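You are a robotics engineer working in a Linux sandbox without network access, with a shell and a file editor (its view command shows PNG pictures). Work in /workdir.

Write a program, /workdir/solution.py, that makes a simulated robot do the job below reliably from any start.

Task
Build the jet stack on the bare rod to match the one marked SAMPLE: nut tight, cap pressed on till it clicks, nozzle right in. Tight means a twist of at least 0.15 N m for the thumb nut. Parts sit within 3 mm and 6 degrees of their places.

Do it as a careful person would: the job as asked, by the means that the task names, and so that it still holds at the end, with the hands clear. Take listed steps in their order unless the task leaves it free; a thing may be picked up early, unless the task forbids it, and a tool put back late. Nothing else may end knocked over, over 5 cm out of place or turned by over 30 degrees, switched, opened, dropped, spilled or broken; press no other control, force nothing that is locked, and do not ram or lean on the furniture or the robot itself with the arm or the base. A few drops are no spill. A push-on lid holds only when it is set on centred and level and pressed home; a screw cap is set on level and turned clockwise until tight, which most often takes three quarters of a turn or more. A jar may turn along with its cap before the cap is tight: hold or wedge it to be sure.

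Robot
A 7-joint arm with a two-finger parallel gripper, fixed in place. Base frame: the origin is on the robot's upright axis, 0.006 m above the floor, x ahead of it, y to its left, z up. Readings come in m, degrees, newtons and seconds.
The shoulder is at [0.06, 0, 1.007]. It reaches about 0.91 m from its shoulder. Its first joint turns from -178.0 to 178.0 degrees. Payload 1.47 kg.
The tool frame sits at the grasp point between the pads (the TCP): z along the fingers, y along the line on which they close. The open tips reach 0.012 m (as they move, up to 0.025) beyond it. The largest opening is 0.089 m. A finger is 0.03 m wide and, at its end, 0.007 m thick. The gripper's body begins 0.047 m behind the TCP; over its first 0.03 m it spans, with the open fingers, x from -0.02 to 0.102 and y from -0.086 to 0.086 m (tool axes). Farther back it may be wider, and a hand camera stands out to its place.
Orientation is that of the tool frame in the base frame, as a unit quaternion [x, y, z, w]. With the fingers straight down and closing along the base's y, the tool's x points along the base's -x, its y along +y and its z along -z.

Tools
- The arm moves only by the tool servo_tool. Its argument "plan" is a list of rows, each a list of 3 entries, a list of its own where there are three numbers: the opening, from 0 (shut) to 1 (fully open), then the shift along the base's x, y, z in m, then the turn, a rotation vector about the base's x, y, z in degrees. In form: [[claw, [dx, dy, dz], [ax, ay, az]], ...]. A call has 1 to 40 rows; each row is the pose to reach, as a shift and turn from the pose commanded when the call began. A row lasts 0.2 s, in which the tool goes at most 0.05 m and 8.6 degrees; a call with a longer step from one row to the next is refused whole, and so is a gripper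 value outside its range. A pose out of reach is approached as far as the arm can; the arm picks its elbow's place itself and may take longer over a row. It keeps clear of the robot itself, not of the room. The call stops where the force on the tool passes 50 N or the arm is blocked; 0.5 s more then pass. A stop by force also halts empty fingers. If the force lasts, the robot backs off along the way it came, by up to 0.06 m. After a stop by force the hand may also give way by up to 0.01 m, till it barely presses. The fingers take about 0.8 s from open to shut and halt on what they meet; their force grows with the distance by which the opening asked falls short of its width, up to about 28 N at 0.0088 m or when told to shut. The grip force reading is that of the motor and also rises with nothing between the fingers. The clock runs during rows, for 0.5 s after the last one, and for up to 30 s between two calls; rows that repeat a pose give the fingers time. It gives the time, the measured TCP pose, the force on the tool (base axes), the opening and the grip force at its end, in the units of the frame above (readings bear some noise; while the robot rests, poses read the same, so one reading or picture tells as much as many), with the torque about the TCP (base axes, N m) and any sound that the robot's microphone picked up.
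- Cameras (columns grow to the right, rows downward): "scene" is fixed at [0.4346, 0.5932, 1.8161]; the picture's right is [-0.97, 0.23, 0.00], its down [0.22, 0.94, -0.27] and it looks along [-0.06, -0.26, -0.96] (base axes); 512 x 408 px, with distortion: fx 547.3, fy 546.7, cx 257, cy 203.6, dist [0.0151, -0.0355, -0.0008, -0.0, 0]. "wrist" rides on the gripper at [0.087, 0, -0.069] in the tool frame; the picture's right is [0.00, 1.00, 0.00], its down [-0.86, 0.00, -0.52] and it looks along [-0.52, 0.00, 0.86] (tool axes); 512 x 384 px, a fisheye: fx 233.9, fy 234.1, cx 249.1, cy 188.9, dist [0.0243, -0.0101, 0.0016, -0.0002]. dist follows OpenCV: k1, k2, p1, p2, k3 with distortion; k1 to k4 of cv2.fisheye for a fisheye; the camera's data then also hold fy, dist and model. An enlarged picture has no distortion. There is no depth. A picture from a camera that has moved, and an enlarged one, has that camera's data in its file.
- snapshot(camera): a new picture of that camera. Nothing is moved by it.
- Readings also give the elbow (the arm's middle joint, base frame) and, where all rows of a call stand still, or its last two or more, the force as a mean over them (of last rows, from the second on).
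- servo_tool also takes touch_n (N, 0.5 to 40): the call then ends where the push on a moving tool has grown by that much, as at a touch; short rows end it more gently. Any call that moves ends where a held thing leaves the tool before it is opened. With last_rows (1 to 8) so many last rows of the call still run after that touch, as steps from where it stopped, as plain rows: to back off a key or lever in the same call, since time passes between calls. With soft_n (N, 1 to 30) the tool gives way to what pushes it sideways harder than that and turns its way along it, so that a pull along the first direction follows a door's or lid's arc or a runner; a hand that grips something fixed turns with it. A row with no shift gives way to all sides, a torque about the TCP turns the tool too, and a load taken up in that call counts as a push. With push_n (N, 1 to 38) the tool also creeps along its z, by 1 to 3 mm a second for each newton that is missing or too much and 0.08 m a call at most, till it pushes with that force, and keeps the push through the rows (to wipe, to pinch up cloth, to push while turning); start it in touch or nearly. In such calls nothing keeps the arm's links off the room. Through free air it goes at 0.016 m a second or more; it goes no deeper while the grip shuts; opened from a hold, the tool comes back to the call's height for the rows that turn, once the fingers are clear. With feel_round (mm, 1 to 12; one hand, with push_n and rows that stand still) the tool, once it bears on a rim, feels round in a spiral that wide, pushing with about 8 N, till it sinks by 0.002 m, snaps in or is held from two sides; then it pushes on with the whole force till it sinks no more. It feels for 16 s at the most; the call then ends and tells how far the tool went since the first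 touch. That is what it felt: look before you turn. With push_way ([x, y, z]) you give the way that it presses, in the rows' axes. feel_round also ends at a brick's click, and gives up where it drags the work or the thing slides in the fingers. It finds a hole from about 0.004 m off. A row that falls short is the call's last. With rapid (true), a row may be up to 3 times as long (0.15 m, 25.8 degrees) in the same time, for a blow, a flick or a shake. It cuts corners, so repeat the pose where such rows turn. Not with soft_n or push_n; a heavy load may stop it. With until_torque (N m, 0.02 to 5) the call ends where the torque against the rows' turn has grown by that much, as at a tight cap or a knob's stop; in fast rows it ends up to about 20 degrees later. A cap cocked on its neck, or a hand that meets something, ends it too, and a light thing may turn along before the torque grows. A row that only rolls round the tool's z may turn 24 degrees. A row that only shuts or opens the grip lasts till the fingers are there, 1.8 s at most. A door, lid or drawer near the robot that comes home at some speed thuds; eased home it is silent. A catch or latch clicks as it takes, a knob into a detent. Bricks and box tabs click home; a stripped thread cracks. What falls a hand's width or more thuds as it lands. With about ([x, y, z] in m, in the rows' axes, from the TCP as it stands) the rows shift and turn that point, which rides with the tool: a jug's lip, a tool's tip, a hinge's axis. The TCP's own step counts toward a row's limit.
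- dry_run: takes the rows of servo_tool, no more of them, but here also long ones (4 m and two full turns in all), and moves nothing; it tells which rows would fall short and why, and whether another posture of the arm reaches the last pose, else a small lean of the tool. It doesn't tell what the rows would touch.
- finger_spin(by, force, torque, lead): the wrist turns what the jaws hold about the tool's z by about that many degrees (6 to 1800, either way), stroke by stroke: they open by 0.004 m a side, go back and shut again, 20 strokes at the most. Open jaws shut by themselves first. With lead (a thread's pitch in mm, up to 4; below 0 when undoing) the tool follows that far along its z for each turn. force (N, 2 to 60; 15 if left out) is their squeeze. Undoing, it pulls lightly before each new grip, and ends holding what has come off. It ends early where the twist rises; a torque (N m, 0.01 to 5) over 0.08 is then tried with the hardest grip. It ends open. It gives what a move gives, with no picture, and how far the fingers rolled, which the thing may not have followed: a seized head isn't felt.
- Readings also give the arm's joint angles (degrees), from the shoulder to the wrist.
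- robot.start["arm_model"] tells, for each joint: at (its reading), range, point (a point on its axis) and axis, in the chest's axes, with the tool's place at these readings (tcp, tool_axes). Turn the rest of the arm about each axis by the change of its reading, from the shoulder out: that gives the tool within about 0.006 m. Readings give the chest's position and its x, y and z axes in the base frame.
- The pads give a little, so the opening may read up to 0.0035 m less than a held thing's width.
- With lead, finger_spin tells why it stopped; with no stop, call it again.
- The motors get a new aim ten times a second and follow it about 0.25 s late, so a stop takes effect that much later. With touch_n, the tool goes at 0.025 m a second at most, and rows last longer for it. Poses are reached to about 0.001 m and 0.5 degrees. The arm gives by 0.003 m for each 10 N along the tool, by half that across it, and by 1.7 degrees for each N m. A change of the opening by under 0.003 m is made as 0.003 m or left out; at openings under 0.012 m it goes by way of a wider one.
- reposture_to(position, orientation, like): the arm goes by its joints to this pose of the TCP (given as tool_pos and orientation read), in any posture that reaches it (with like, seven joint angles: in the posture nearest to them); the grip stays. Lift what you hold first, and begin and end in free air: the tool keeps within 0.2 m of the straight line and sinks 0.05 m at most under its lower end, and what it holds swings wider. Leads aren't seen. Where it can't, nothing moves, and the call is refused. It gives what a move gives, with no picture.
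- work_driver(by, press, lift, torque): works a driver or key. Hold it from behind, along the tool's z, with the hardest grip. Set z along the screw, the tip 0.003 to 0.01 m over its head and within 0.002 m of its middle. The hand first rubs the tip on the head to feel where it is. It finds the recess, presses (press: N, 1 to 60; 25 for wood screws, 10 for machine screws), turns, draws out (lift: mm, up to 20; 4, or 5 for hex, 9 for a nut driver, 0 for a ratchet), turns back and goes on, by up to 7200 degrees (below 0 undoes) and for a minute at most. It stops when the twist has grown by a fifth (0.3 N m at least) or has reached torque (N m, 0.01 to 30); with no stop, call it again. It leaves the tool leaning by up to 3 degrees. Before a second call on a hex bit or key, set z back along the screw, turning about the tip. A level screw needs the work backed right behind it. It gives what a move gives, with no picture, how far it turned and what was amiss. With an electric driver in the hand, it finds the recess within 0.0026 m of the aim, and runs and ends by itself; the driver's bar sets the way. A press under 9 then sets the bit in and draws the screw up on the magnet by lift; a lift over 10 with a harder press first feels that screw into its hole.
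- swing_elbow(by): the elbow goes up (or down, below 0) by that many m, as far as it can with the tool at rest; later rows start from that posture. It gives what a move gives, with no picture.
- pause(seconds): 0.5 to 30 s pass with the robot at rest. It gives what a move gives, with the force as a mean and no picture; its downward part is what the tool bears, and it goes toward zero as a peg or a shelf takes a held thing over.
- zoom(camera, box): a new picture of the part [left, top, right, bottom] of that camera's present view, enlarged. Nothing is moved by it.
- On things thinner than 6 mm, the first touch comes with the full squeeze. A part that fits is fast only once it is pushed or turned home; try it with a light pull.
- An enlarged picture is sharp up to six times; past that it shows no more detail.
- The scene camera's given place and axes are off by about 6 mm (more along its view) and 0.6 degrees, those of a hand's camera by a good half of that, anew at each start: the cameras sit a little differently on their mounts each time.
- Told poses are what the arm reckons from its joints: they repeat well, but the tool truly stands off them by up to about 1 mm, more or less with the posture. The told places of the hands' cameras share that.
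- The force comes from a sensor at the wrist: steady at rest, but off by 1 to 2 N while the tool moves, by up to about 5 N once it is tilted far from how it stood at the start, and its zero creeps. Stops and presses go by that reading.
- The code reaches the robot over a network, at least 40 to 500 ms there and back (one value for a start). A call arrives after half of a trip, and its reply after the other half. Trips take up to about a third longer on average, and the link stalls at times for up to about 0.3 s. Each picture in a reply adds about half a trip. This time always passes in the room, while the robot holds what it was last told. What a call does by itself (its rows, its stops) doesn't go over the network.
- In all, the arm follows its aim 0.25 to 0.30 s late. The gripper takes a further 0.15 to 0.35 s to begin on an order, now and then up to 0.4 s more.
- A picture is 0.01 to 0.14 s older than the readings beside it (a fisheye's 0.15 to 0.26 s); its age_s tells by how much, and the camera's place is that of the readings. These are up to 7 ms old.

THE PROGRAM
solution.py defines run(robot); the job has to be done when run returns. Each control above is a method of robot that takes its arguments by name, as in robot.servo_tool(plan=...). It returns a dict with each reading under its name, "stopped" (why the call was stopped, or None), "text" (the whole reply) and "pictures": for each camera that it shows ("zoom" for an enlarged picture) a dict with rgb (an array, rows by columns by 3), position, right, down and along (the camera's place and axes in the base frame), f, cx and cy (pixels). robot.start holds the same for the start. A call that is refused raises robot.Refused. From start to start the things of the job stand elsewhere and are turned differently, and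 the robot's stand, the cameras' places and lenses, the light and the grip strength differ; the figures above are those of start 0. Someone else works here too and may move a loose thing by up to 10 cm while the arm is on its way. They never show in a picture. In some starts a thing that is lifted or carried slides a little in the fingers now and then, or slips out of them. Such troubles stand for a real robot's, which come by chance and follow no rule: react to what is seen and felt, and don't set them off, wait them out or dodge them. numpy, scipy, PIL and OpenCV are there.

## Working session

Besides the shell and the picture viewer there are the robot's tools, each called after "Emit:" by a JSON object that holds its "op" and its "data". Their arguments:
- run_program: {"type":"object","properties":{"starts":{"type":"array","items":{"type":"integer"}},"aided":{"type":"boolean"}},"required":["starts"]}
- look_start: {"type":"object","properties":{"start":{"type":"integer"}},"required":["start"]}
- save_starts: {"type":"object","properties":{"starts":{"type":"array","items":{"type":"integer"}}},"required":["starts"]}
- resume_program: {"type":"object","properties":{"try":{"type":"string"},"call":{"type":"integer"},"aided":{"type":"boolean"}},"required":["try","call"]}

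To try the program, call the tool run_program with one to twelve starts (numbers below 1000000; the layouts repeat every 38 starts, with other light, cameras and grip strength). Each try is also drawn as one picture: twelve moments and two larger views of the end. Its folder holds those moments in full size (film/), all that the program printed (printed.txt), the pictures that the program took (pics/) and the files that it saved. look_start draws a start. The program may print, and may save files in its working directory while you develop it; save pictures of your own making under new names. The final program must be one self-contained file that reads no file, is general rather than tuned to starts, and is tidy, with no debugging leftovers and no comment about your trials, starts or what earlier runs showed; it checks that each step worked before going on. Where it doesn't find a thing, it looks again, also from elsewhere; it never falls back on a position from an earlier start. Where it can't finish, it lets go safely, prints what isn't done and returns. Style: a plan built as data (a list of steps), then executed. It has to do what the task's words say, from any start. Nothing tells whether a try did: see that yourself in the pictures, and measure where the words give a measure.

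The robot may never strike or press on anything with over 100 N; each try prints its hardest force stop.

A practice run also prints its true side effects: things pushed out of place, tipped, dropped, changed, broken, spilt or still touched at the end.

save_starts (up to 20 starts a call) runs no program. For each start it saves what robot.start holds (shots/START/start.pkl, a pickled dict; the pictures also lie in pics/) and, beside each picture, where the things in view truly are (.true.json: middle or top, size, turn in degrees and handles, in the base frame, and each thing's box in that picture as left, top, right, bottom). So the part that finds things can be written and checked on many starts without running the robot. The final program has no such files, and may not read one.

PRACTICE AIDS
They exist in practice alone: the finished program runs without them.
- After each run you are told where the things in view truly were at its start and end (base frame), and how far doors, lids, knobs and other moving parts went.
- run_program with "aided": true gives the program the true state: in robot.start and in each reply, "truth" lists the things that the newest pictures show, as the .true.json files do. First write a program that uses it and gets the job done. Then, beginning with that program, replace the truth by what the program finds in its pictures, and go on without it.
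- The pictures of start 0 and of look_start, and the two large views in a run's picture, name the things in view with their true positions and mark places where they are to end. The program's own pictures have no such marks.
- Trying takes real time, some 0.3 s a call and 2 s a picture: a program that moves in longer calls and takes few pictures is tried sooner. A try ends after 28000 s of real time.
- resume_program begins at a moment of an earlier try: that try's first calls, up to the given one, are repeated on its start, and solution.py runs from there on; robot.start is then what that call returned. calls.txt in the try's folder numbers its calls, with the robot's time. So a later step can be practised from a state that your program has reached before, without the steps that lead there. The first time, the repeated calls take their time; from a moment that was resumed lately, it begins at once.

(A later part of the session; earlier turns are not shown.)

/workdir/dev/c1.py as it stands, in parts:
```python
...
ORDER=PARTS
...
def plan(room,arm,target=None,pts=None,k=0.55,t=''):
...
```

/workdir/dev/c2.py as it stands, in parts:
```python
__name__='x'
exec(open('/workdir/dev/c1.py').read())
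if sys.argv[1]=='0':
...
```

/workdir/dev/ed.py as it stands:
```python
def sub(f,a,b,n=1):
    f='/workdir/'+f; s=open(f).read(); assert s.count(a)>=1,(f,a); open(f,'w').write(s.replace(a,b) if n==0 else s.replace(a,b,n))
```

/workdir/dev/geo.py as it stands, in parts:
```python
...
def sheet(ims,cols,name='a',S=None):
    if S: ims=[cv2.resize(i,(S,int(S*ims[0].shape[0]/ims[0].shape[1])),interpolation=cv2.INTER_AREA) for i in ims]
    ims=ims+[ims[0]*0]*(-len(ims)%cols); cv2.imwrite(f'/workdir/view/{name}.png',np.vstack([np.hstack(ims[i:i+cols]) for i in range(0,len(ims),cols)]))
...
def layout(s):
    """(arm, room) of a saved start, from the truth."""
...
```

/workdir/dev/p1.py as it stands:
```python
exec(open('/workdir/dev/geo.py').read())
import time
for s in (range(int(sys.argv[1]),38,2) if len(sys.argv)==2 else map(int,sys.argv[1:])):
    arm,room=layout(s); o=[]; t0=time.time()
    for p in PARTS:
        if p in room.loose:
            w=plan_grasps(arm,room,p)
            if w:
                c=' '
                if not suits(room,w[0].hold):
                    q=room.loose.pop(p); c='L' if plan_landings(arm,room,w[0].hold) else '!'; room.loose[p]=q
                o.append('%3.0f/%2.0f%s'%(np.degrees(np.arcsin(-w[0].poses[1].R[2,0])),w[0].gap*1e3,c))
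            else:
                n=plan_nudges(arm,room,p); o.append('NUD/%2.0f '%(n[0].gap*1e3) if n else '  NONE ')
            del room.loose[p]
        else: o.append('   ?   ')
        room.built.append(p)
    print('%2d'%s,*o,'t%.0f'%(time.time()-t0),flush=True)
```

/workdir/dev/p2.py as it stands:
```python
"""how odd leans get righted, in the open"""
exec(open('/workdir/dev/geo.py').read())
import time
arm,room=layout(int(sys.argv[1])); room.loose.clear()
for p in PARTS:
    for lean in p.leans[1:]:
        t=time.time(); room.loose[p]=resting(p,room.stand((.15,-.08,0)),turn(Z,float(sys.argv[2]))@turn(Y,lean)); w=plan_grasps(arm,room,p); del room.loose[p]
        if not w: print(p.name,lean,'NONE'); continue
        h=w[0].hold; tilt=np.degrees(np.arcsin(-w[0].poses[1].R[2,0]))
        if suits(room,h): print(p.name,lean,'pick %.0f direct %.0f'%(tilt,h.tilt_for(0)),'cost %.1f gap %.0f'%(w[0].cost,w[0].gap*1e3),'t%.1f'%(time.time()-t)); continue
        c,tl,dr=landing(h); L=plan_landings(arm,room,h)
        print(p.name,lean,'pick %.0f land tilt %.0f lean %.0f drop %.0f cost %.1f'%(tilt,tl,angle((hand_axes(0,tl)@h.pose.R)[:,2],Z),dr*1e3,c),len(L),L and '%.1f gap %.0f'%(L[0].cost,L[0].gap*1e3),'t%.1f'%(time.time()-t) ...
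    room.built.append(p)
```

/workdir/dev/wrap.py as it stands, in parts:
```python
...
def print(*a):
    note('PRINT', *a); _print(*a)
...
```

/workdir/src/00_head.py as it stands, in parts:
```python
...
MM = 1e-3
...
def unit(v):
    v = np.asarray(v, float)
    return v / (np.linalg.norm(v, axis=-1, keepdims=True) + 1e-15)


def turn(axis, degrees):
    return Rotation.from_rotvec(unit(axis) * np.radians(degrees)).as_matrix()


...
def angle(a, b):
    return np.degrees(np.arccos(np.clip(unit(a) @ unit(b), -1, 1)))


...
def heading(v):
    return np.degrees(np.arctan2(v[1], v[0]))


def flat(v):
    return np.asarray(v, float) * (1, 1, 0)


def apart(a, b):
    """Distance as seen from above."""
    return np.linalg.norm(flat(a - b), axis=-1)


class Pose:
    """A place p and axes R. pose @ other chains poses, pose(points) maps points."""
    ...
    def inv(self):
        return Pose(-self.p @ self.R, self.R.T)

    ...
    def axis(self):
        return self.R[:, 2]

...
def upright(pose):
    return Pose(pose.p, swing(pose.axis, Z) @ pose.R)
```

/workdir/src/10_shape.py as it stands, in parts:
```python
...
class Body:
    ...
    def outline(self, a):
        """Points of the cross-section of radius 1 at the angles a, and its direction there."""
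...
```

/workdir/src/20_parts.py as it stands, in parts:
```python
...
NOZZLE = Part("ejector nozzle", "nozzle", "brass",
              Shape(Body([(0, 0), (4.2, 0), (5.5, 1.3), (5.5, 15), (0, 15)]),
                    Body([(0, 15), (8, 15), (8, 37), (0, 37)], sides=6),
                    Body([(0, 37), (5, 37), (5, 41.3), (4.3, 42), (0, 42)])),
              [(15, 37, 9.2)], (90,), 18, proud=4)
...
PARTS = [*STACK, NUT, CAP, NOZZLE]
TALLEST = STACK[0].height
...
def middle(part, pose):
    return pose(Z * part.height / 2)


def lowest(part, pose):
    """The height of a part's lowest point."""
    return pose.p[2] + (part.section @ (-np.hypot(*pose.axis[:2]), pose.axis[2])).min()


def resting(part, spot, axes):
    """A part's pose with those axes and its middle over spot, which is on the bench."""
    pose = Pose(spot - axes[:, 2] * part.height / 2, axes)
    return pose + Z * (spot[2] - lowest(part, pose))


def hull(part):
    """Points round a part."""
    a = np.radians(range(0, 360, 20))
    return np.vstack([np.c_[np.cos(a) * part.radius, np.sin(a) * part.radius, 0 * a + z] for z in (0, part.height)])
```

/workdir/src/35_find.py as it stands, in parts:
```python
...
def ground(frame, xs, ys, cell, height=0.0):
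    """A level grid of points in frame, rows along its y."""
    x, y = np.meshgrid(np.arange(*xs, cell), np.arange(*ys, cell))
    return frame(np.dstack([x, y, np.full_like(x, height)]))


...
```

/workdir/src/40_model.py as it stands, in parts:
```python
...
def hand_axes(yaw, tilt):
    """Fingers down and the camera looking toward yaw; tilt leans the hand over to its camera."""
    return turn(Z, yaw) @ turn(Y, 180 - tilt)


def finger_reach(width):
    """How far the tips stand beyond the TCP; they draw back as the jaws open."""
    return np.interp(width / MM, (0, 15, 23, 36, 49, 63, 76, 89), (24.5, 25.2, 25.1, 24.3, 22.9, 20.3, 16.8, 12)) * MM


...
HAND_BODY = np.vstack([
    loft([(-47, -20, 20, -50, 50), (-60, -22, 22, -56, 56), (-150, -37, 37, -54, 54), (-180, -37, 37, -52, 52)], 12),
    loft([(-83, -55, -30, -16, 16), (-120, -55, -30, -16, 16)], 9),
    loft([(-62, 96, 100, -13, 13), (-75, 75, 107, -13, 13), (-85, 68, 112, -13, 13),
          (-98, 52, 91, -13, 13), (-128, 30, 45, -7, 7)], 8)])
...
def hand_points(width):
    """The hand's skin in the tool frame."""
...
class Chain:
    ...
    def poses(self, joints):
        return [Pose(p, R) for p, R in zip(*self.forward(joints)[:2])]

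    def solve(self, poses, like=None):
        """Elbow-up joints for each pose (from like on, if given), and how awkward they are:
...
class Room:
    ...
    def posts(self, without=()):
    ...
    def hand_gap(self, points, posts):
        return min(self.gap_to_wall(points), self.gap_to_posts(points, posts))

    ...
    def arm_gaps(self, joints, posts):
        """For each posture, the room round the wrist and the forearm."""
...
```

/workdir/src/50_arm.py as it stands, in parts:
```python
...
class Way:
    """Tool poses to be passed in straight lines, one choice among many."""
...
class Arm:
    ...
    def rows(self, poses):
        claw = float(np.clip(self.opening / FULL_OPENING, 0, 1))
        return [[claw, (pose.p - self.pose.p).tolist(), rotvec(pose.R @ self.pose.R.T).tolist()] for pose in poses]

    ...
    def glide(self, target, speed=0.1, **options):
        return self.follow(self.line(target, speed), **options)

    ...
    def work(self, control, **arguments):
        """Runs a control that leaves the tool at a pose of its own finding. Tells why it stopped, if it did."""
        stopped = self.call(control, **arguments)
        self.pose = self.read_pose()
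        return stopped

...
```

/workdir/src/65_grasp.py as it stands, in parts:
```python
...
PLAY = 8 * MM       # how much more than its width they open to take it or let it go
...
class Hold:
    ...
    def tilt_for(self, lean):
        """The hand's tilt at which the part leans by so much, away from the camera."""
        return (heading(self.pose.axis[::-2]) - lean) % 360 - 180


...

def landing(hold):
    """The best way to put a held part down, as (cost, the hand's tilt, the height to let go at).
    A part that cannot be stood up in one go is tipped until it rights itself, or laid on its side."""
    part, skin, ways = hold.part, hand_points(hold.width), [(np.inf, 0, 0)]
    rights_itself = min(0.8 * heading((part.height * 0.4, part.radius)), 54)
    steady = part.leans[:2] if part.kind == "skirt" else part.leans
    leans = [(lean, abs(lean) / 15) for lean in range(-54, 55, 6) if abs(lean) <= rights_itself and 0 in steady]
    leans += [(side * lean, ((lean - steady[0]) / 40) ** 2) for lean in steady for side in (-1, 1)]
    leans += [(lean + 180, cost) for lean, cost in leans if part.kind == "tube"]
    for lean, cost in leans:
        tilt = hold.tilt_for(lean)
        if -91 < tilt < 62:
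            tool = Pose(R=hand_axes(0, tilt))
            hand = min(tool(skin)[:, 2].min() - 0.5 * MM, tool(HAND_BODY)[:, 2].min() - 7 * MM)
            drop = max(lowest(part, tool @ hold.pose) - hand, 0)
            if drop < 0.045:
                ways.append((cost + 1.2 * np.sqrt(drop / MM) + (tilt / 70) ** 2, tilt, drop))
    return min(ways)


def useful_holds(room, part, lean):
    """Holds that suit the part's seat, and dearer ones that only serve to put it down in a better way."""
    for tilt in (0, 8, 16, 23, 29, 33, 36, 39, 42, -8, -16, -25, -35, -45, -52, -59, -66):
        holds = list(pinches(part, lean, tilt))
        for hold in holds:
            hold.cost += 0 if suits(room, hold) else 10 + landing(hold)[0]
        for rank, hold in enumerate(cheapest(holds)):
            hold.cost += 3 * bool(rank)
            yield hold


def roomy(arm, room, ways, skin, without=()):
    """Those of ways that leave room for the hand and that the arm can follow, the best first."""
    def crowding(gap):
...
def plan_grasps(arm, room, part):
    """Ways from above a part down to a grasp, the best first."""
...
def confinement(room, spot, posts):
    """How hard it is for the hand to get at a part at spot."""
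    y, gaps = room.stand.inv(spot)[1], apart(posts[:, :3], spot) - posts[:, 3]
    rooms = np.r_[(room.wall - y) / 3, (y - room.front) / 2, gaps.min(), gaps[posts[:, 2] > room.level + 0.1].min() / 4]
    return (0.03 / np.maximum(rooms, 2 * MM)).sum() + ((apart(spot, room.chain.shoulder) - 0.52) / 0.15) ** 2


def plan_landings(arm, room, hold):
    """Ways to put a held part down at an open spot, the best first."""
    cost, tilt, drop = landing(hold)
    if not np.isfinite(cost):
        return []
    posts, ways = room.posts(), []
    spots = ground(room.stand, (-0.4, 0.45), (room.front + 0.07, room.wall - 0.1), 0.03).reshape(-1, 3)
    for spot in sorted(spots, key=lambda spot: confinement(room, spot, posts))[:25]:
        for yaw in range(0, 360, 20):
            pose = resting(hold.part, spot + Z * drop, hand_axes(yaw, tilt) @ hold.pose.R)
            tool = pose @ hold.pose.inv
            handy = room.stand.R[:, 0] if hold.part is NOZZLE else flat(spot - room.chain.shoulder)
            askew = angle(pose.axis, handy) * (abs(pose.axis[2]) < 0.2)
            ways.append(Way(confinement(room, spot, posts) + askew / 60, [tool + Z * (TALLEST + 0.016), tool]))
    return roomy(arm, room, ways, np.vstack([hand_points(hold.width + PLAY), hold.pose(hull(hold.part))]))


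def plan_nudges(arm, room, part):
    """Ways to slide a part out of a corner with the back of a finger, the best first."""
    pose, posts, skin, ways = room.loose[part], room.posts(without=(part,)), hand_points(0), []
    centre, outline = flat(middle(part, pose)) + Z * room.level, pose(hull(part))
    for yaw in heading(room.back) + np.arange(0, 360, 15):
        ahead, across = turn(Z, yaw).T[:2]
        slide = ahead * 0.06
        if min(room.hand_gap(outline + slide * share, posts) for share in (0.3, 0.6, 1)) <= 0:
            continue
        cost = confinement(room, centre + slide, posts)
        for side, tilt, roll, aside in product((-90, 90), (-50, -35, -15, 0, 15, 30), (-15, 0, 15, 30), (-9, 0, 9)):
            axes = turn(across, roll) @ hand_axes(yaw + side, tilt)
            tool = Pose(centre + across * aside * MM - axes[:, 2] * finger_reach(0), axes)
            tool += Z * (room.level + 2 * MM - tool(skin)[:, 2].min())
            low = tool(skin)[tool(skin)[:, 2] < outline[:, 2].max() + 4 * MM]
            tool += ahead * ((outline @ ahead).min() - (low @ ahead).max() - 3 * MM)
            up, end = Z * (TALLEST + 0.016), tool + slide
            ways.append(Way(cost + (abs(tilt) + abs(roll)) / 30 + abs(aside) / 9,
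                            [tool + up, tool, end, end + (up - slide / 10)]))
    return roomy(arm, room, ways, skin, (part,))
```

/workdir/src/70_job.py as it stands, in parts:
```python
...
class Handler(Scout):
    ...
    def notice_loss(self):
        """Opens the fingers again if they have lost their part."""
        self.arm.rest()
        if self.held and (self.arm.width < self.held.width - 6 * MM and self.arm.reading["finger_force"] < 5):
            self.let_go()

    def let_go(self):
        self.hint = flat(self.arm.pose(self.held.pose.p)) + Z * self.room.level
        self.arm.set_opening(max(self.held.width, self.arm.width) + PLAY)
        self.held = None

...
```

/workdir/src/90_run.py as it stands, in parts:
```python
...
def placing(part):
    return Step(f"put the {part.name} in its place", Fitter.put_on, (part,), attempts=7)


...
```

Emit:
{"op": "resume_program", "data": {"try": "022_start8", "call": 146, "aided": true}}

```text
start 8: the program ran to its end; ended at 623 s after 164 calls; force stops 0; side effects: none; picture: runs/023_start8/film.png
truly, at the start (base frame, m): splash ring middle [0.242, 0.419, 0.751], turned -168.0 degrees; widest chimney middle [0.312, 0.49, 0.762], turned 129.0 degrees; widest skirt middle [0.597, 0.052, 0.756], turned 177.0 degrees; wide chimney middle [0.727, 0.034, 0.76], turned -90.0 degrees; wide skirt middle [0.366, 0.168, 0.756], turned 5.0 degrees; narrow chimney middle [0.492, 0.139, 0.759], turned 176.0 degrees; narrow skirt middle [0.598, 0.224, 0.756], turned 11.0 degrees; narrowest chimney middle [0.494, 0.028, 0.758], turned -3.0 degrees; narrowest skirt middle [0.344, 0.385, 0.753], turned -105.0 degrees; ejector nozzle middle [0.646, 0.173, 0.754], turned -55.0 degrees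; thumb nut middle [0.675, -0.025, 0.753], turned -122.0 degrees; cold cap middle [0.818, 0.05, 0.753], turned 95.0 degrees
truly, at the end (base frame, m): splash ring middle [0.484, 0.268, 0.781], turned 167.0 degrees; widest chimney middle [0.484, 0.268, 0.792], turned 91.0 degrees; widest skirt middle [0.484, 0.267, 0.809], turned -137.0 degrees; wide chimney middle [0.484, 0.267, 0.827], turned -33.0 degrees; wide skirt middle [0.484, 0.268, 0.842], turned -6.0 degrees; narrow chimney middle [0.492, 0.139, 0.759], turned 176.0 degrees; narrow skirt middle [0.598, 0.224, 0.756], turned 11.0 degrees; narrowest chimney middle [0.494, 0.028, 0.758], turned -3.0 degrees; ejector nozzle middle [0.646, 0.173, 0.754], turned -55.0 degrees; thumb nut middle [0.675, -0.025, 0.753], turned -122.0 degrees; cold cap middle [0.818, 0.05, 0.753], turned 95.0 degrees; leaflet middle [0.456, 0.71, 0.879], turned 136.0 degrees
Could not put the wide skirt in its place: stopped in row 17: the held thing left the tool
Could not put the wide skirt in its place: stopped in row 15: the held thing left the tool
Could not put the wide skirt in its place: stopped in row 4: the held thing left the tool
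The stack is built: nut tight, cap clicked on, nozzle right in.
```

```bash
cd /workdir && W=170 dev/lg 023_start8 | grep -e 'wide skirt' -e begin -e STOP -e heard | grep -v '?'
```

```text
STEP put the wide skirt in its place
on stand wide skirt 0.0 [-6.49 -4.76 43.6 ] 0.8808
on stand wide skirt 0.1718 [-4.13 3.44 -7.28] 0.6577
scan [ 47.46 -100.03 0. ] wide skirt 0.6265 180.0
begin get at the wide skirt 24.0644 0.0076 42.0
pick wide skirt 0.6002 [ 0.35 -0.16 0.1 ] lean 180.0
held wide skirt 0.8194 shift [ 0.15 -0.08 0.71] turn [-0.39 -0.08 0.35] w 48.9
 #38 {rows: 31, d: [-332.6, 351.8, 25.6]} t 349.4 p [363.6 346.8 941.3] F [ 0.6 0.4 -0.1] w 39.9 0.1 {heard: thud} STOP stopped in row 17: the held thing left the tool
PRINT Could not put the wide skirt in its place: stopped in row 17: the held thing left the tool
STEP put the wide skirt in its place
scan [-83.83 -44.94 0. ] wide skirt 0.6029 180.0
begin get at the wide skirt 24.0525 0.0139 39.0
pick wide skirt 0.6373 [-0.07 0.39 0.4 ] lean 180.0
held wide skirt 0.7308 shift [-0.21 -0.1 0.32] turn [-0.25 -0.47 0.2 ] w 48.9
begin put the wide skirt down 3.0069 0.007 87.4685
scan [-367.19 -46.71 0. ] wide skirt 0.6012 180.0
begin get at the wide skirt 24.0068 0.0139 39.0
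pick wide skirt 0.5959 [0.07 0.08 0.41] lean 180.0
held wide skirt 0.7436 shift [-0.57 -0.06 0.53] turn [-0.09 3.21 0.08] w 48.9
 #89 {rows: 23, d: [-26.4, 16.9, 48.9]} t 460.0 p [166.7 501.2 844.9] F [ 1.6 1.5 -0.5] w 39.6 0.0 STOP stopped in row 15: the held thing left the tool
PRINT Could not put the wide skirt in its place: stopped in row 15: the held thing left the tool
STEP put the wide skirt in its place
scan [-328.08 51.77 0. ] wide skirt 0.7237 0.0
begin get at the wide skirt 2.438 0.0263 33.0
pick wide skirt 0.7676 [-0.07 -0.08 0.38] lean 0.0
held wide skirt 0.7113 shift [ 0.07 -0.07 -0.29] turn [-0.01 0.11 0.01] w 48.9
 #121 {rows: 15, d: [196.1, -266.6, 151.0]} t 532.4 p [368.2 455.2 887.9] F [ 1.1 0.1 -0.3] w 39.6 0.1 STOP stopped in row 4: the held thing left the tool
PRINT Could not put the wide skirt in its place: stopped in row 4: the held thing left the tool
STEP put the wide skirt in its place
scan [-280.44 43.33 0. ] wide skirt 0.7717 0.0
begin get at the wide skirt 3.1873 0.0111 36.0
pick wide skirt 0.8037 [ 0.25 -0.17 0.56] lean 0.0
held wide skirt 0.7469 shift [-0.63 -0.09 -0.14] turn [ 0.23 0.12 -0.16] w 48.9
begin get to the stand 0.0435 0.04 36.1253
held wide skirt 0.752 shift [-0.14 0.01 0.08] turn [ 0.04 -0.14 -0.03] w 48.9
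offer wide skirt [0. 0. 0.] [ 0.35 0.14 -0.57]
seated wide skirt 0.7434 [0.07 0.4 0.3 ] 0.1304
```

```bash
cd /workdir && cat > dev/tr.py <<'EOF'
"""tr.py RUN part [from to]: truth per call"""
import pickle,sys,numpy as np
from scipy.spatial.transform import Rotation as R
rec=pickle.load(open(f'/workdir/runs/{sys.argv[1]}/rec.pkl','rb')); a,b=(map(int,sys.argv[3:5]) if len(sys.argv)>3 else (0,len(rec))); last=None
for i,r in list(enumerate(rec))[a:b]:
    if isinstance(r[2],dict):
        t=[t for t in r[2].get('truth') or [] if t['name']==sys.argv[2]]
        k=t and (t[0]['centre'],t[0]['tilt'])
        if k and k!=last: print(i,r[0],r[2].get('t'),*k,t[0]['foot_top_z'],'w',r[2].get('width'),'tool',r[2].get('tool_pos'),'orientation' in r[2] and R.from_quat(r[2]['orientation']).as_matrix()[:,2].round(2)); last=k
EOF
python dev/tr.py 023_start8 'wide skirt' 25 125; W=170 dev/lg 023_start8 'begin put the wide' | head -8
```

```text
34 servo_tool 341.6 [0.45, 0.165, 0.756] 180 [0.746, 0.767] w 0.0489 tool [0.4623, 0.1555, 0.7762] [-0.55  0.39 -0.74]
35 servo_tool 343.1 [0.449, 0.165, 0.803] 180 [0.792, 0.813] w 0.0489 tool [0.4617, 0.1555, 0.8222] [-0.55  0.39 -0.74]
38 servo_tool 349.4 [0.394, 0.292, 0.756] 180 [0.746, 0.766] w 0.0399 tool [0.3636, 0.3468, 0.9413] [ 0.15 -0.54 -0.83]
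65 servo_tool 408.8 [0.394, 0.292, 0.804] 180 [0.794, 0.814] w 0.0489 tool [0.3832, 0.302, 0.8231] [ 0.44 -0.45 -0.78]
68 servo_tool 417.4 [0.182, 0.493, 0.854] 58 [0.82, 0.888] w 0.0489 tool [0.1593, 0.5023, 0.856] [ 0.92 -0.38 -0.1 ]
69 servo_tool 418.7 [0.153, 0.5, 0.852] 54 [0.822, 0.882] w 0.0489 tool [0.1304, 0.5077, 0.8527] [ 0.94 -0.34 -0.04]
70 servo_tool 419.6 [0.154, 0.5, 0.852] 54 [0.822, 0.882] w 0.0489 tool [0.1306, 0.5077, 0.8527] [ 0.94 -0.34 -0.04]
71 servo_tool 423.6 [0.153, 0.499, 0.802] 54 [0.772, 0.833] w 0.0489 tool [0.1305, 0.5076, 0.8028] [ 0.94 -0.34 -0.04]
72 servo_tool 424.9 [0.186, 0.487, 0.756] 180 [0.746, 0.766] w 0.0576 tool [0.1306, 0.5075, 0.8028] [ 0.94 -0.34 -0.04]
86 servo_tool 454.4 [0.186, 0.486, 0.804] 177 [0.793, 0.816] w 0.0489 tool [0.1718, 0.4897, 0.8234] [ 0.61 -0.16 -0.78]
89 servo_tool 460.0 [0.288, 0.536, 0.756] 0 [0.746, 0.766] w 0.0396 tool [0.1667, 0.5012, 0.8449] [ 0.84 -0.28 -0.47]
118 servo_tool 529.1 [0.288, 0.536, 0.804] 0 [0.794, 0.815] w 0.0489 tool [0.2861, 0.5355, 0.8233] [ 0.54  0.05 -0.84]
119 pause 530.3 [0.288, 0.536, 0.805] 0 [0.794, 0.815] w 0.0489 tool [0.2861, 0.5356, 0.8234] [ 0.54  0.05 -0.84]
121 servo_tool 532.4 [0.314, 0.494, 0.756] 0 [0.746, 0.766] w 0.0396 tool [0.3682, 0.4552, 0.8879] [ 0.56 -0.1  -0.82]
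begin put the wide skirt down 3.0069 0.007 87.4685
 #70 {rows: 1, d: [0.0, 0.0, 0.0]} t 419.6 p [130.6 507.7 852.7] F [ 2.5 2.7 -1.5] w 48.9 21.1 
 #71 {touch_n: 3.0, rows: 16, d: [0.0, 0.0, -50.0]} t 423.6 p [130.5 507.6 802.8] F [ 2.3 3. -1.3] w 48.9 20.3 
 #72 {rows: 1, d: [0.0, 0.0, 0.0]} t 424.9 p [130.6 507.5 802.8] F [ 2.4 3.1 -1. ] w 57.6 0.0 
 #73 {rows: 5, d: [0.0, 0.0, 50.0]} t 426.6 p [130.7 507.8 853.1] F [ 2.4 2.6 -1.3] w 57.6 0.1 
 #74 {rows: 23, d: [10.1, -34.8, 81.6]} t 432.0 p [140.8 472.8 934.4] F [ 1.1 0.5 -0.1] w 57.6 0.1 
 #75 {rows: 18, d: [-18.5, 4.7, 113.4]} t 436.4 p [ 122. 477.4 1048.3] F [ 0.4 -1.6 -0.3] w 57.6 0.1 
 ? wide skirt 180 0.6012
```

```bash
cd /workdir && cat > /tmp/e.py <<'EOF'
exec(open('/workdir/dev/ed.py').read())
s=open('/workdir/src/65_grasp.py').read()
a=s.index('def landing(hold):'); b=s.index('def useful_holds')
s=s[:a]+'''def landing(hold):
    """The best way to put a held part down, as (cost, the hand's tilt, the height to let go at).
    A part that cannot be stood up in one go is set on its lower edge, or laid on its side."""
    part, skin, ways = hold.part, hand_points(hold.width), [(np.inf, 0, 0)]
    steady, on_edge = part.leans, 0.7 * heading((part.height / 2, part.radius))
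    if part.kind == "skirt":
        steady, on_edge = (0, 180), 84
    leans = [(lean, abs(lean) / 12) for lean in range(-84, 85, 6) if abs(lean) <= on_edge and 0 in steady]
    leans += [(side * lean, ((lean - steady[0]) / 40) ** 2) for lean in steady for side in (-1, 1)]
    leans += [(lean + 180, cost) for lean, cost in leans if part.kind == "tube"]
    for lean, cost in leans:
        tilt = hold.tilt_for(lean)
        if -80 < tilt < 46:
            tool = Pose(R=hand_axes(0, tilt))
            hand = min(tool(skin)[:, 2].min() - 0.5 * MM, tool(HAND_BODY)[:, 2].min() - 7 * MM)
            drop = max(lowest(part, tool @ hold.pose) - hand, 0)
            if drop <= 6 * MM * (lean % 90 == 0):
                ways.append((cost + drop / (3 * MM) + (tilt / 70) ** 2, tilt, drop))
    return min(ways)


def swivel(hold, tool, steps):
    """Tool poses that lower a skirt from its edge onto its base. It swivels between the fingers as they go upright."""
    pose, part = tool @ hold.pose, hold.part
    hinge, lean, tilt = unit(np.cross(pose.axis, Z)), angle(pose.axis, Z), angle(tool.axis, -Z)
    if part.kind != "skirt" or not 33 < lean < 90:
        return []
    edge, pinch = pose.p + np.cross(pose.axis, hinge) * part.radius, pose(Z * part.bands[0, :2].mean())
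    return [Pose(edge + turn(hinge, share * (lean - 20)) @ (pinch - edge), turn(hinge, -share * tilt)) @ (tool + -pinch)
            for share in np.linspace(0, 1, steps)]


'''+s[b:]
a=s.index('    posts, ways = room.posts(), []\n    spots = ground'); b=s.index('def plan_nudges')
s=s[:a]+'''    posts, ways, up = room.posts(), [], Z * (TALLEST + 0.016)
    spots = ground(room.stand, (-0.4, 0.45), (room.front + 0.07, room.wall - 0.1), 0.03).reshape(-1, 3)
    costs = np.array([confinement(room, spot, posts) + apart(spot, arm.pose.p) / 0.2 for spot in spots])
    for index, yaw in product(costs.argsort()[:25], range(0, 360, 20)):
        spot = spots[index]
        pose = resting(hold.part, spot + Z * drop, hand_axes(yaw, tilt) @ hold.pose.R)
        tools = swivel(hold, pose @ hold.pose.inv, 3) or [pose @ hold.pose.inv]
        handy = room.stand.R[:, 0] if hold.part is NOZZLE else flat(spot - room.chain.shoulder)
        askew = angle(pose.axis, handy) * (abs(pose.axis[2]) < 0.1)
        ways.append(Way(costs[index] + askew / 60, [tools[0] + up, *tools, tools[-1] + up]))
    return roomy(arm, room, ways, np.vstack([hand_points(hold.width + PLAY), hold.pose(hull(hold.part))]))


'''+s[b:]
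open('/workdir/src/65_grasp.py','w').write(s)
sub('src/70_job.py','''            self.let_go()
        arm.glide(way.poses[0], 0.06)

    def nudge''','''            lowering = swivel(self.held, arm.pose, 36)
            if lowering:
                arm.work("servo_tool", plan=arm.rows(lowering[:1] * 4 + lowering), push_n=6, push_way=[0, 0, -1])
            self.let_go()
        arm.glide(way.poses[-1], 0.06)

    def nudge''')
sub('src/90_run.py','attempts=7','attempts=12')
EOF
python /tmp/e.py; OMP_NUM_THREADS=1 python dev/p2.py 8 20; python dev/build.py 022_start8:146 n=1
```

```text
widest chimney 90 pick 29 land tilt -61 lean 0 drop 0 cost 0.8 284 3.3 gap 18 t1.2
splash ring 90 pick 29 land tilt -61 lean 0 drop 0 cost 0.8 284 3.4 gap 16 t1.2
widest skirt 180 pick 36 land tilt -72 lean 72 drop 0 cost 7.1 165 4.3 gap 7 t1.3
widest skirt 142 pick 36 land tilt -70 lean 36 drop 0 cost 4.0 177 4.3 gap 7 t1.1
widest skirt 90 pick 29 land tilt -61 lean 0 drop 0 cost 0.8 284 3.5 gap 15 t1.1
wide chimney 90 pick 29 land tilt -61 lean 0 drop 0 cost 0.8 280 3.4 gap 16 t1.1
wide skirt 180 pick 33 land tilt -69 lean 78 drop 0 cost 7.5 172 4.0 gap 9 t1.2
wide skirt 142 pick 33 land tilt -67 lean 42 drop 0 cost 4.4 181 4.3 gap 7 t1.1
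wide skirt 90 pick 29 land tilt -61 lean 0 drop 0 cost 0.8 282 3.4 gap 16 t1.5
narrow chimney 90 pick 29 land tilt -61 lean 0 drop 0 cost 0.8 273 3.4 gap 17 t1.1
narrow skirt 180 pick 33 land tilt -69 lean 78 drop 0 cost 7.5 167 4.3 gap 8 t1.3
narrow skirt 142 pick 33 land tilt -67 lean 42 drop 0 cost 4.4 181 4.2 gap 8 t1.1
narrow skirt 90 pick 29 land tilt -61 lean 0 drop 0 cost 0.8 277 3.4 gap 17 t1.4
narrowest chimney 90 pick 23 land tilt -67 lean 0 drop 0 cost 0.9 177 4.2 gap 9 t0.9
narrowest skirt 180 pick 33 land tilt -63 lean 84 drop 0 cost 7.8 213 3.6 gap 15 t1.4
narrowest skirt 142 pick 29 land tilt -65 lean 48 drop 0 cost 4.9 202 3.8 gap 11 t1.1
narrowest skirt 90 pick 29 land tilt -61 lean 0 drop 0 cost 0.8 268 3.4 gap 18 t1.2
thumb nut 180 pick -59 land tilt 31 lean 90 drop 3 cost 6.1 411 4.1 gap 30 t0.8
thumb nut 90 pick 23 land tilt -61 lean 6 drop 0 cost 1.3 265 3.4 gap 17 t0.8
cold cap 180 pick 23 land tilt -67 lean 90 drop 0 cost 6.0 172 5.2 gap 8 t1.1
cold cap 90 pick 29 land tilt -61 lean 0 drop 0 cost 0.8 266 3.4 gap 17 t1.2
resume 022_start8 call 146
1830 lines
```

Emit:
{"op": "resume_program", "data": {"try": "022_start8", "call": 146, "aided": true}}

```text
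start 8: the program ran to its end; ended at 417 s after 69 calls; force stops 0; side effects: none; picture: runs/024_start8/film.png
truly, at the start (base frame, m): splash ring middle [0.242, 0.419, 0.751], turned -168.0 degrees; widest chimney middle [0.312, 0.49, 0.762], turned 129.0 degrees; widest skirt middle [0.597, 0.052, 0.756], turned 177.0 degrees; wide chimney middle [0.727, 0.034, 0.76], turned -90.0 degrees; wide skirt middle [0.366, 0.168, 0.756], turned 5.0 degrees; narrow chimney middle [0.492, 0.139, 0.759], turned 176.0 degrees; narrow skirt middle [0.598, 0.224, 0.756], turned 11.0 degrees; narrowest chimney middle [0.494, 0.028, 0.758], turned -3.0 degrees; narrowest skirt middle [0.344, 0.385, 0.753], turned -105.0 degrees; ejector nozzle middle [0.646, 0.173, 0.754], turned -55.0 degrees; thumb nut middle [0.675, -0.025, 0.753], turned -122.0 degrees; cold cap middle [0.818, 0.05, 0.753], turned 95.0 degrees
truly, at the end (base frame, m): splash ring middle [0.484, 0.268, 0.781], turned 167.0 degrees; widest chimney middle [0.484, 0.268, 0.792], turned 91.0 degrees; widest skirt middle [0.484, 0.267, 0.809], turned -137.0 degrees; wide chimney middle [0.485, 0.267, 0.827], turned -33.0 degrees; wide skirt middle [0.484, 0.267, 0.842], turned -87.0 degrees; narrow chimney middle [0.492, 0.139, 0.759], turned 176.0 degrees; narrow skirt middle [0.598, 0.224, 0.756], turned 11.0 degrees; narrowest skirt middle [0.344, 0.385, 0.753], turned -105.0 degrees; ejector nozzle middle [0.646, 0.173, 0.754], turned -55.0 degrees; thumb nut middle [0.675, -0.025, 0.753], turned -122.0 degrees; cold cap middle [0.818, 0.05, 0.753], turned 95.0 degrees
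The stack is built: nut tight, cap clicked on, nozzle right in.
```

```bash
cd /workdir && python dev/tr.py 024_start8 'wide skirt' 25 60; W=190 dev/lg 024_start8 'begin put the wide' | head -7
```

```text
34 servo_tool 340.3 [0.45, 0.165, 0.756] 180 [0.746, 0.766] w 0.0489 tool [0.4571, 0.1575, 0.7752] [-0.44  0.44 -0.78]
35 servo_tool 341.9 [0.449, 0.165, 0.803] 180 [0.793, 0.813] w 0.0489 tool [0.4568, 0.1571, 0.8222] [-0.44  0.44 -0.78]
36 pause 343.1 [0.45, 0.165, 0.803] 180 [0.793, 0.813] w 0.0489 tool [0.4571, 0.1573, 0.8221] [-0.44  0.44 -0.78]
38 servo_tool 350.4 [0.588, 0.087, 0.821] 74 [0.785, 0.857] w 0.0489 tool [0.5913, 0.0659, 0.8257] [-0.16  0.92 -0.35]
40 servo_tool 355.4 [0.587, 0.087, 0.773] 74 [0.737, 0.808] w 0.0489 tool [0.5911, 0.0653, 0.7773] [-0.16  0.92 -0.35]
41 servo_tool 364.2 [0.593, 0.065, 0.765] 24 [0.742, 0.789] w 0.0489 tool [0.5925, 0.0638, 0.7756] [ 0.01  0.   -1.  ]
42 servo_tool 365.9 [0.594, 0.061, 0.756] 0 [0.746, 0.766] w 0.0567 tool [0.5924, 0.0637, 0.7756] [ 0.01  0.   -1.  ]
54 servo_tool 390.5 [0.593, 0.061, 0.756] 0 [0.746, 0.766] w 0.0489 tool [0.593, 0.058, 0.7761] [ 0.04  0.54 -0.84]
55 servo_tool 392.2 [0.593, 0.062, 0.804] 0 [0.794, 0.814] w 0.0489 tool [0.5926, 0.0588, 0.8235] [ 0.04  0.54 -0.84]
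56 pause 393.5 [0.593, 0.061, 0.803] 0 [0.793, 0.813] w 0.0489 tool [0.5928, 0.0587, 0.8233] [ 0.04  0.54 -0.84]
58 servo_tool 396.9 [0.484, 0.268, 0.956] 0 [0.946, 0.966] w 0.0489 tool [0.4852, 0.2657, 0.9752] [-0.24  0.49 -0.84]
begin put the wide skirt down 3.8562 0.0077 69.7032
 #39 {rows: 1, d: [0.0, 0.0, 0.0]} t 351.3 p [591.3 65.7 826. ] F [ 1. -1.1 -1.9] w 48.9 18.5 
 #40 {touch_n: 3.0, rows: 16, d: [0.0, 0.0, -50.0]} t 355.4 p [591.1 65.3 777.3] F [ 0.6 -0.9 -0.9] w 48.9 18.5 STOP stopped in row 16: TOUCH
 #41 {push_n: 6, push_way: [0, 0, -1], rows: 40, d: [0.5, -2.7, -1.5]} t 364.2 p [592.5 63.8 775.6] F [-0.5 -0.7 4.5] w 48.9 18.4 
 #42 {rows: 1, d: [0.0, 0.0, 0.0]} t 365.9 p [592.4 63.7 775.6] F [ 0.6 -1. 0. ] w 56.7 0.0 
 #43 {rows: 4, d: [-0.8, -0.7, 47.8]} t 367.5 p [590.4 61.9 820. ] F [ 0.3 -1.1 -0.4] w 56.7 0.0 
 #44 {rows: 21, d: [-0.8, -16.8, 145.4]} t 372.5 p [589.7 45.2 965.2] F [ 0.3 -1.1 -0.7] w 56.7 0.0 
```

```bash
cd /workdir && cat dev/c1.py; (OMP_NUM_THREADS=1 python dev/p1.py 0 > /tmp/p0.txt & OMP_NUM_THREADS=1 python dev/p1.py 1 > /tmp/p1.txt; wait); sort -n /tmp/p0.txt /tmp/p1.txt
```

```text
exec(open('/workdir/dev/geo.py').read())
ORDER=PARTS
N={p.name:p for p in PARTS}
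def plan(room,arm,target=None,pts=None,k=0.55,t=''):
    im=np.full((int(620*k),int(1100*k),3),255,np.uint8); P=lambda p:tuple(int(v) for v in ((room.stand.inv(np.r_[p[:2],0])[:2]*1e3*(1,-1)+(550,200))*k))
    posts=room.posts()
    for p in posts[np.argsort(posts[:,2])]:
        g=int(220-(p[2]-room.level)*1100); cv2.circle(im,P(p),int(p[3]*1e3*k),(g,g,g),-1)
    if target: cv2.circle(im,P(middle(target,room.loose[target])),int(target.radius*1e3*k),(0,0,255),-1)
    for y in (room.wall,room.front): cv2.line(im,(0,int((200-y*1e3)*k)),(2000,int((200-y*1e3)*k)),(0,0,0))
    cv2.circle(im,P(arm.chain.shoulder),8,(255,0,0),-1)
    if pts is not None:
        for p in pts: cv2.circle(im,P(p),1,(0,160,0),-1)
    cv2.putText(im,t,(4,im.shape[0]-8),0,0.6,(0,0,0),1)
    return im
if __name__=='__main__':
  ims=[]
  for s,n in ((5,'narrow chimney'),(6,'narrowest chimney'),(9,'narrowest skirt'),(12,'narrowest skirt'),(30,'narrowest skirt'),(13,'widest skirt'),(27,'ejector nozzle')):
    arm,room=layout(s); p=N[n]
    for q in ORDER[:ORDER.index(p)]: room.loose.pop(q,None); room.built.append(q)
    print(s,n,room.stand.inv(middle(p,room.loose[p]))*1e3,'shoulder',room.stand.inv(arm.chain.shoulder)*1e3, heading(room.stand.R.T@room.loose[p].axis))
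    ims.append(plan(room,arm,p,t=f'{s} {n}'))
  sheet(ims,2)
 0  36/28   39/13   39/13   16/13   33/26   29/38    0/40    0/40   16/40    0/40   29/36    8/40  t4
 1  33/32   39/13   39/13   29/40   33/26   29/40   23/13    0/29   29/ 8    0/40   16/30    8/27  t5
 2  33/32   39/13   39/13   23/40   33/26   29/40    0/12    0/19    0/40    0/35    0/40    8/40  t4
 3  33/32   39/13   39/13   23/40   33/22   29/40   16/36    8/18   33/28    0/40    0/25    8/40  t4
 4  36/10   39/13   39/13   23/31   33/19   29/40   23/35    0/35    0/30    0/40    8/40    8/31L t5
 5  33/32   39/13   39/13   29/14   36/17   23/ 6    0/40    8/40    0/30    0/40    0/40   16/11  t5
 6  33/32   39/13   39/13   23/27   33/26   29/29    0/39  -52/ 3L   0/40    8/40   23/40    8/31  t19
 7  33/32   39/13   39/13   29/35   33/26   29/38    0/39    0/ 6    0/38    0/32    0/40    8/40  t5
 8  33/30   39/13   39/13   23/40   33/26   29/35    0/35    0/40    0/40    0/40   23/40    8/40  t4
 9  33/32   39/13   39/13   23/40   33/26   29/40   42/ 8    0/36    0/10    8/40    0/40  -66/ 7L t7
10  33/32   39/13   39/13   23/40   33/26   16/ 8    8/40    0/40    0/40    8/40   23/40  NUD/17  t6
11  33/30   39/13   39/13   23/32   33/26   29/40    0/19    0/40    0/40    0/40    0/40  NUD/17  t6
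12  33/32   39/13   39/13   39/18   33/26   29/28    0/38   23/36    NONE    0/40    0/40    8/12  t9
13  36/28   39/13   16/ 4L  23/40   33/26   29/32    0/40    0/40   23/21    0/40    0/40   36/ 6L t9
14  29/ 8   39/13   39/13   23/34   33/26   29/23   16/40    0/34    0/40    0/36   16/40    8/40  t4
15  33/32   39/13   39/13   23/20   33/26   29/33    0/21    0/21   42/ 8    0/40    0/40    8/34  t4
16  33/15   39/13   39/13   23/37   33/26   16/ 8    0/40   16/13    0/16    0/40    0/40    8/28  t5
17  29/11   39/13   39/13   23/33   33/26   29/40    0/40    0/ 8    0/21    0/40    0/40    8/ 5  t5
18  33/32   39/13   39/13   23/40   33/26   29/21    0/40    0/40    0/38    0/40   16/20    8/40  t4
19  33/21   39/13   39/13   23/40   33/26   29/13    0/35   16/22    0/40    0/40   16/40  NUD/38  t13
20  33/32   39/13   39/13   23/38   33/26   29/38    0/40    0/40    0/40    0/40    0/40    8/32  t4
21  33/32   39/13   39/13   23/26  -59/ 6L  29/38   23/11    0/19    0/40   16/40    0/40    8/11L t7
22  33/32   39/13   39/13   23/40   33/26   29/36    0/40    0/23   23/12    0/40    0/40    8/40  t4
23  33/32   39/13   39/13   23/34   33/26   29/28    0/30    0/40    0/ 8    8/40    0/40    8/14  t5
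24  33/32   39/13   39/13   29/21   33/26   29/40    0/30    0/32   23/40    0/40    0/40    8/40  t4
25  36/11   39/13   39/13   23/40   33/26   29/21    0/32    8/40   16/40   23/40    0/40    8/31  t5
26  33/32   39/13   39/13   23/38   33/26   29/40    0/35    0/40    0/25    0/40   29/36   23/11  t4
27  33/32   39/13    0/19L  23/32   33/26   29/40    0/40    8/40    0/40    0/40    0/40  NUD/10  t6
28  33/32   39/13   39/13   23/40   23/ 8L  29/40    0/22    0/40   23/12    0/40   16/40  NUD/17  t7
29  36/28   39/13   39/13   23/39   33/26   29/40    0/37    0/40    8/40   29/36   16/40    8/40  t4
30  39/20   39/13   39/12   23/38   33/26   29/40    0/17    0/40    8/ 8    0/40    0/40    8/20  t7
31  36/ 7   39/13   39/13   23/22   33/26   29/40    0/33   23/40    0/40    0/40   23/40    8/40  t5
32  36/22   39/13   39/13   29/40   33/26   29/40    0/40    0/33   16/16    8/40    0/40    8/40L t5
33  33/32   39/13   39/13   16/ 9   42/ 7   29/40   23/15    0/40    0/40    0/40    8/40    8/37  t4
34  33/32   39/13   39/13   23/40   33/26   29/30    0/40    0/28    8/40   23/40    0/40    8/40  t5
35  33/32   39/13   39/13   23/27   33/26   29/40   16/40    0/40    0/40    0/40    0/40    8/40  t4
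36  33/32   39/13   39/13   23/17   33/26   29/40    0/40    0/40    0/20    0/40   36/22    8/40  t5
37  33/ 7   39/13   39/13   23/35   33/26   29/23   16/40    0/23    0/40    0/40    0/40    8/40  t5
```

```bash
cd /workdir && cat > dev/c3.py <<'EOF'
__name__='x'
exec(open('/workdir/dev/c1.py').read())
ims=[]
for a in sys.argv[1:]:
    s,n=a.split(':'); s=int(s); p=PARTS[int(n)]
    arm,room=layout(s)
    for q in ORDER[:ORDER.index(p)]: room.loose.pop(q,None); room.built.append(q)
    w=plan_grasps(arm,room,p); pts=None; k='none'
    if w: pts=w[0].poses[1](hand_points(w[0].hold.width+PLAY)); k='grasp'
    else:
        w=plan_nudges(arm,room,p)
        if w: pts=np.vstack([w[0].poses[1](hand_points(0)),np.linspace(w[0].poses[1].p,w[0].poses[2].p,30)]); k='nudge %s'%(room.stand.R.T@(w[0].poses[2].p-w[0].poses[1].p)*1e3).round()
    print(s,p.name,room.stand.inv(middle(p,room.loose[p]))*1e3,'shoulder',room.stand.inv(arm.chain.shoulder)*1e3,'axis %.0f'%heading(room.stand.R.T@room.loose[p].axis),'wall %.0f'%(room.wall*1e3),k)
    ims.append(plan(room,arm,p,pts,k=.7,t=f'{s} {p.name} {k}'))
sheet(ims,2)
EOF
OMP_NUM_THREADS=1 python dev/c3.py 10:11 11:11 19:11 27:11 28:11 12:8
```

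```text
10 ejector nozzle [ 82.   137.47   8.  ] shoulder [-100.3  -522.12  275.  ] axis 2 wall 177 nudge [-58. -16.   0.]
11 ejector nozzle [ 73.8 137.9   8. ] shoulder [ -13.5  -587.23  271.9 ] axis 10 wall 177 nudge [-58. -16.   0.]
19 ejector nozzle [194.94  76.02   8.  ] shoulder [  53.94 -650.39  267.9 ] axis -4 wall 177 nudge [ -0. -60.   0.]
27 ejector nozzle [130.64 153.32   8.  ] shoulder [-210.03 -491.65  267.9 ] axis 28 wall 177 nudge [-58. -16.   0.]
28 ejector nozzle [193.46 125.78   8.  ] shoulder [ -19.36 -581.5   274.  ] axis 2 wall 177 nudge [-52. -30.   0.]
12 narrowest skirt [-44.23 164.16   7.  ] shoulder [  49.62 -563.73  269.2 ] axis 0 wall 180 none
```

View /workdir/view/a.png

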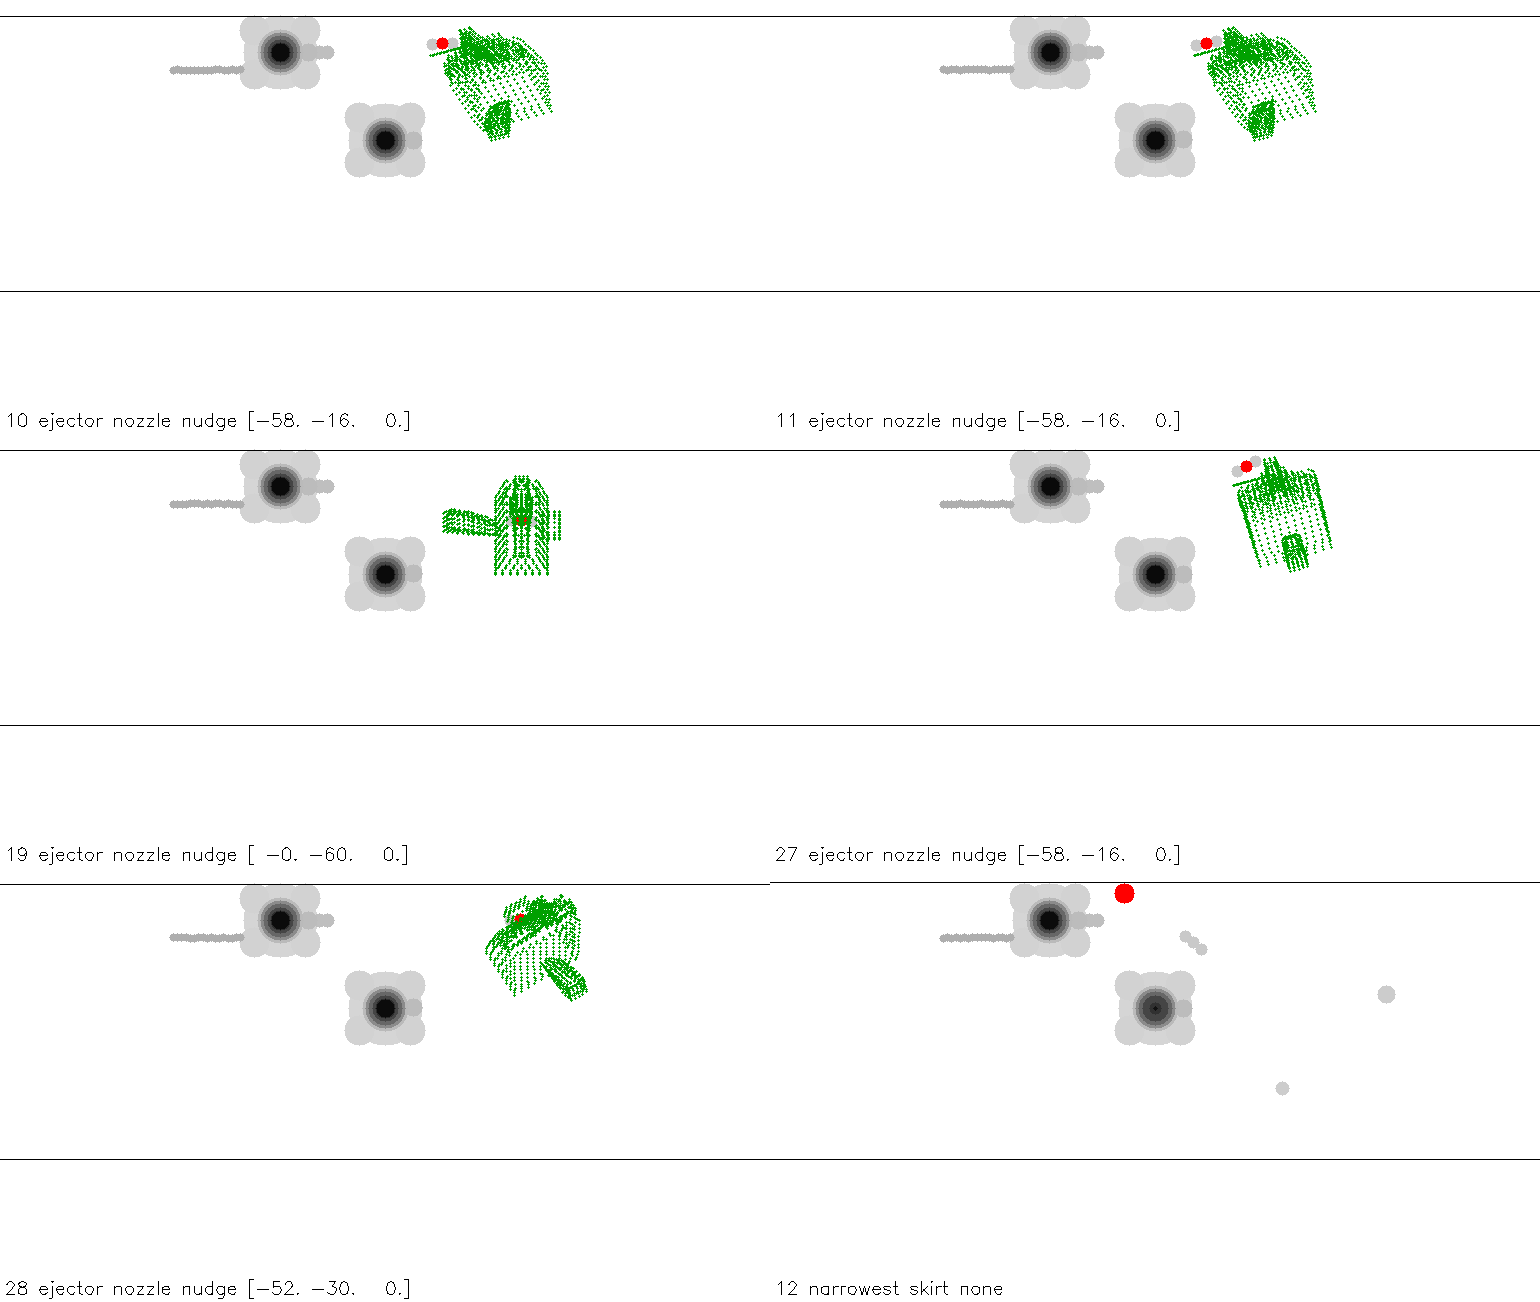

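```bash
cd /workdir && cat > dev/c4.py <<'EOF'
__name__='x'
exec(open('/workdir/dev/c1.py').read())
from scipy.optimize import differential_evolution
arm,room=layout(12); p=PARTS[8]
for q in ORDER[:8]: room.loose.pop(q,None); room.built.append(q)
pose=room.loose[p]; posts=room.posts((p,)); c=pose(Z*4.5*MM)
def tool_of(x,skin):
    yaw,tilt,aside,roll=x; axes=hand_axes(heading(room.back)+yaw,tilt)@turn(X,roll)
    t=Pose(c-axes@(aside*MM,0,finger_reach(.03)-3*MM),axes); return t+axes[:,2]*((t(skin)[:,2].min()-room.level-1.2*MM)/-axes[2,2])
for play in (8,5):
  for rr in (0.01,10):
    skin=hand_points(.03+play*MM); fs=skin[:-len(HAND_BODY)]
    f=lambda x:-min(room.hand_gap(tool_of(x,fs)(skin),posts),tool_of(x,fs)(HAND_BODY)[:,2].min()-room.level)
    for lo,hi in ((-70,0),(0,45)):
        r=differential_evolution(f,[(-90,270),(lo,hi),(-11,11),(-rr,rr)],seed=0,maxiter=40,tol=1e-3); t=tool_of(r.x,fs); j,st=arm.chain.solve([t])
        print(play,rr,r.x,-r.fun*1e3,st,room.arm_gaps(j,posts)*1e3)
skin=hand_points(0); outline=pose(hull(p)); centre=flat(c)+Z*room.level
def nt(x):
    yaw,side,tilt,roll,aside=x; yaw+=heading(room.back); ahead,across=turn(Z,yaw).T[:2]
    axes=turn(across,roll)@hand_axes(yaw+side,tilt); tool=Pose(centre+across*aside*MM-axes[:,2]*finger_reach(0),axes)
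    tool+=Z*(room.level+2*MM-tool(skin)[:,2].min()); low=tool(skin)[tool(skin)[:,2]<outline[:,2].max()+4*MM]
    return tool+ahead*((outline@ahead).min()-(low@ahead).max()-3*MM)
for side in (-90,90):
    r=differential_evolution(lambda x:-room.hand_gap(nt(x)(skin),posts),[(-130,-90),(side,side+.01),(-60,38),(-40,40),(-12,12)],seed=0,maxiter=40,tol=1e-3); j,st=arm.chain.solve([nt(r.x)]); print('nudge',r.x,-r.fun*1e3,st,room.arm_gaps(j,posts)*1e3)
EOF
OMP_NUM_THREADS=1 python dev/c4.py
```

```text
8 0.01 [235.77 -61.76  11.     0.01] 12.28636102594852 [0.] [45.]
8 0.01 [ 0.01 20.84 -2.21  0.01] 4.974989139369806 [0.78] [-0.01]
8 10 [226.59 -61.83  10.48   9.33] 13.340096838173945 [0.] [45.]
8 10 [ -9.24  19.24  -5.68 -10.  ] 7.444205700888301 [inf] [-0.7]
5 0.01 [235.87 -61.66  11.     0.01] 12.527439938001317 [0.] [45.]
5 0.01 [ 0.05 20.8  -2.72 -0.  ] 5.484211366811576 [0.78] [0.33]
5 10 [225.84 -61.11  10.59   9.72] 14.129409333976273 [0.] [45.]
5 10 [ -9.17  19.11  -5.99 -10.  ] 7.8038011579695254 [inf] [-0.4]
nudge [-112.58  -90.    -37.28   30.56   -9.88] 0.0 [1.18] [-17.78]
nudge [-90.67  90.01  20.72  28.82  -3.58] 5.2794778192250345 [0.25] [-8.84]
```

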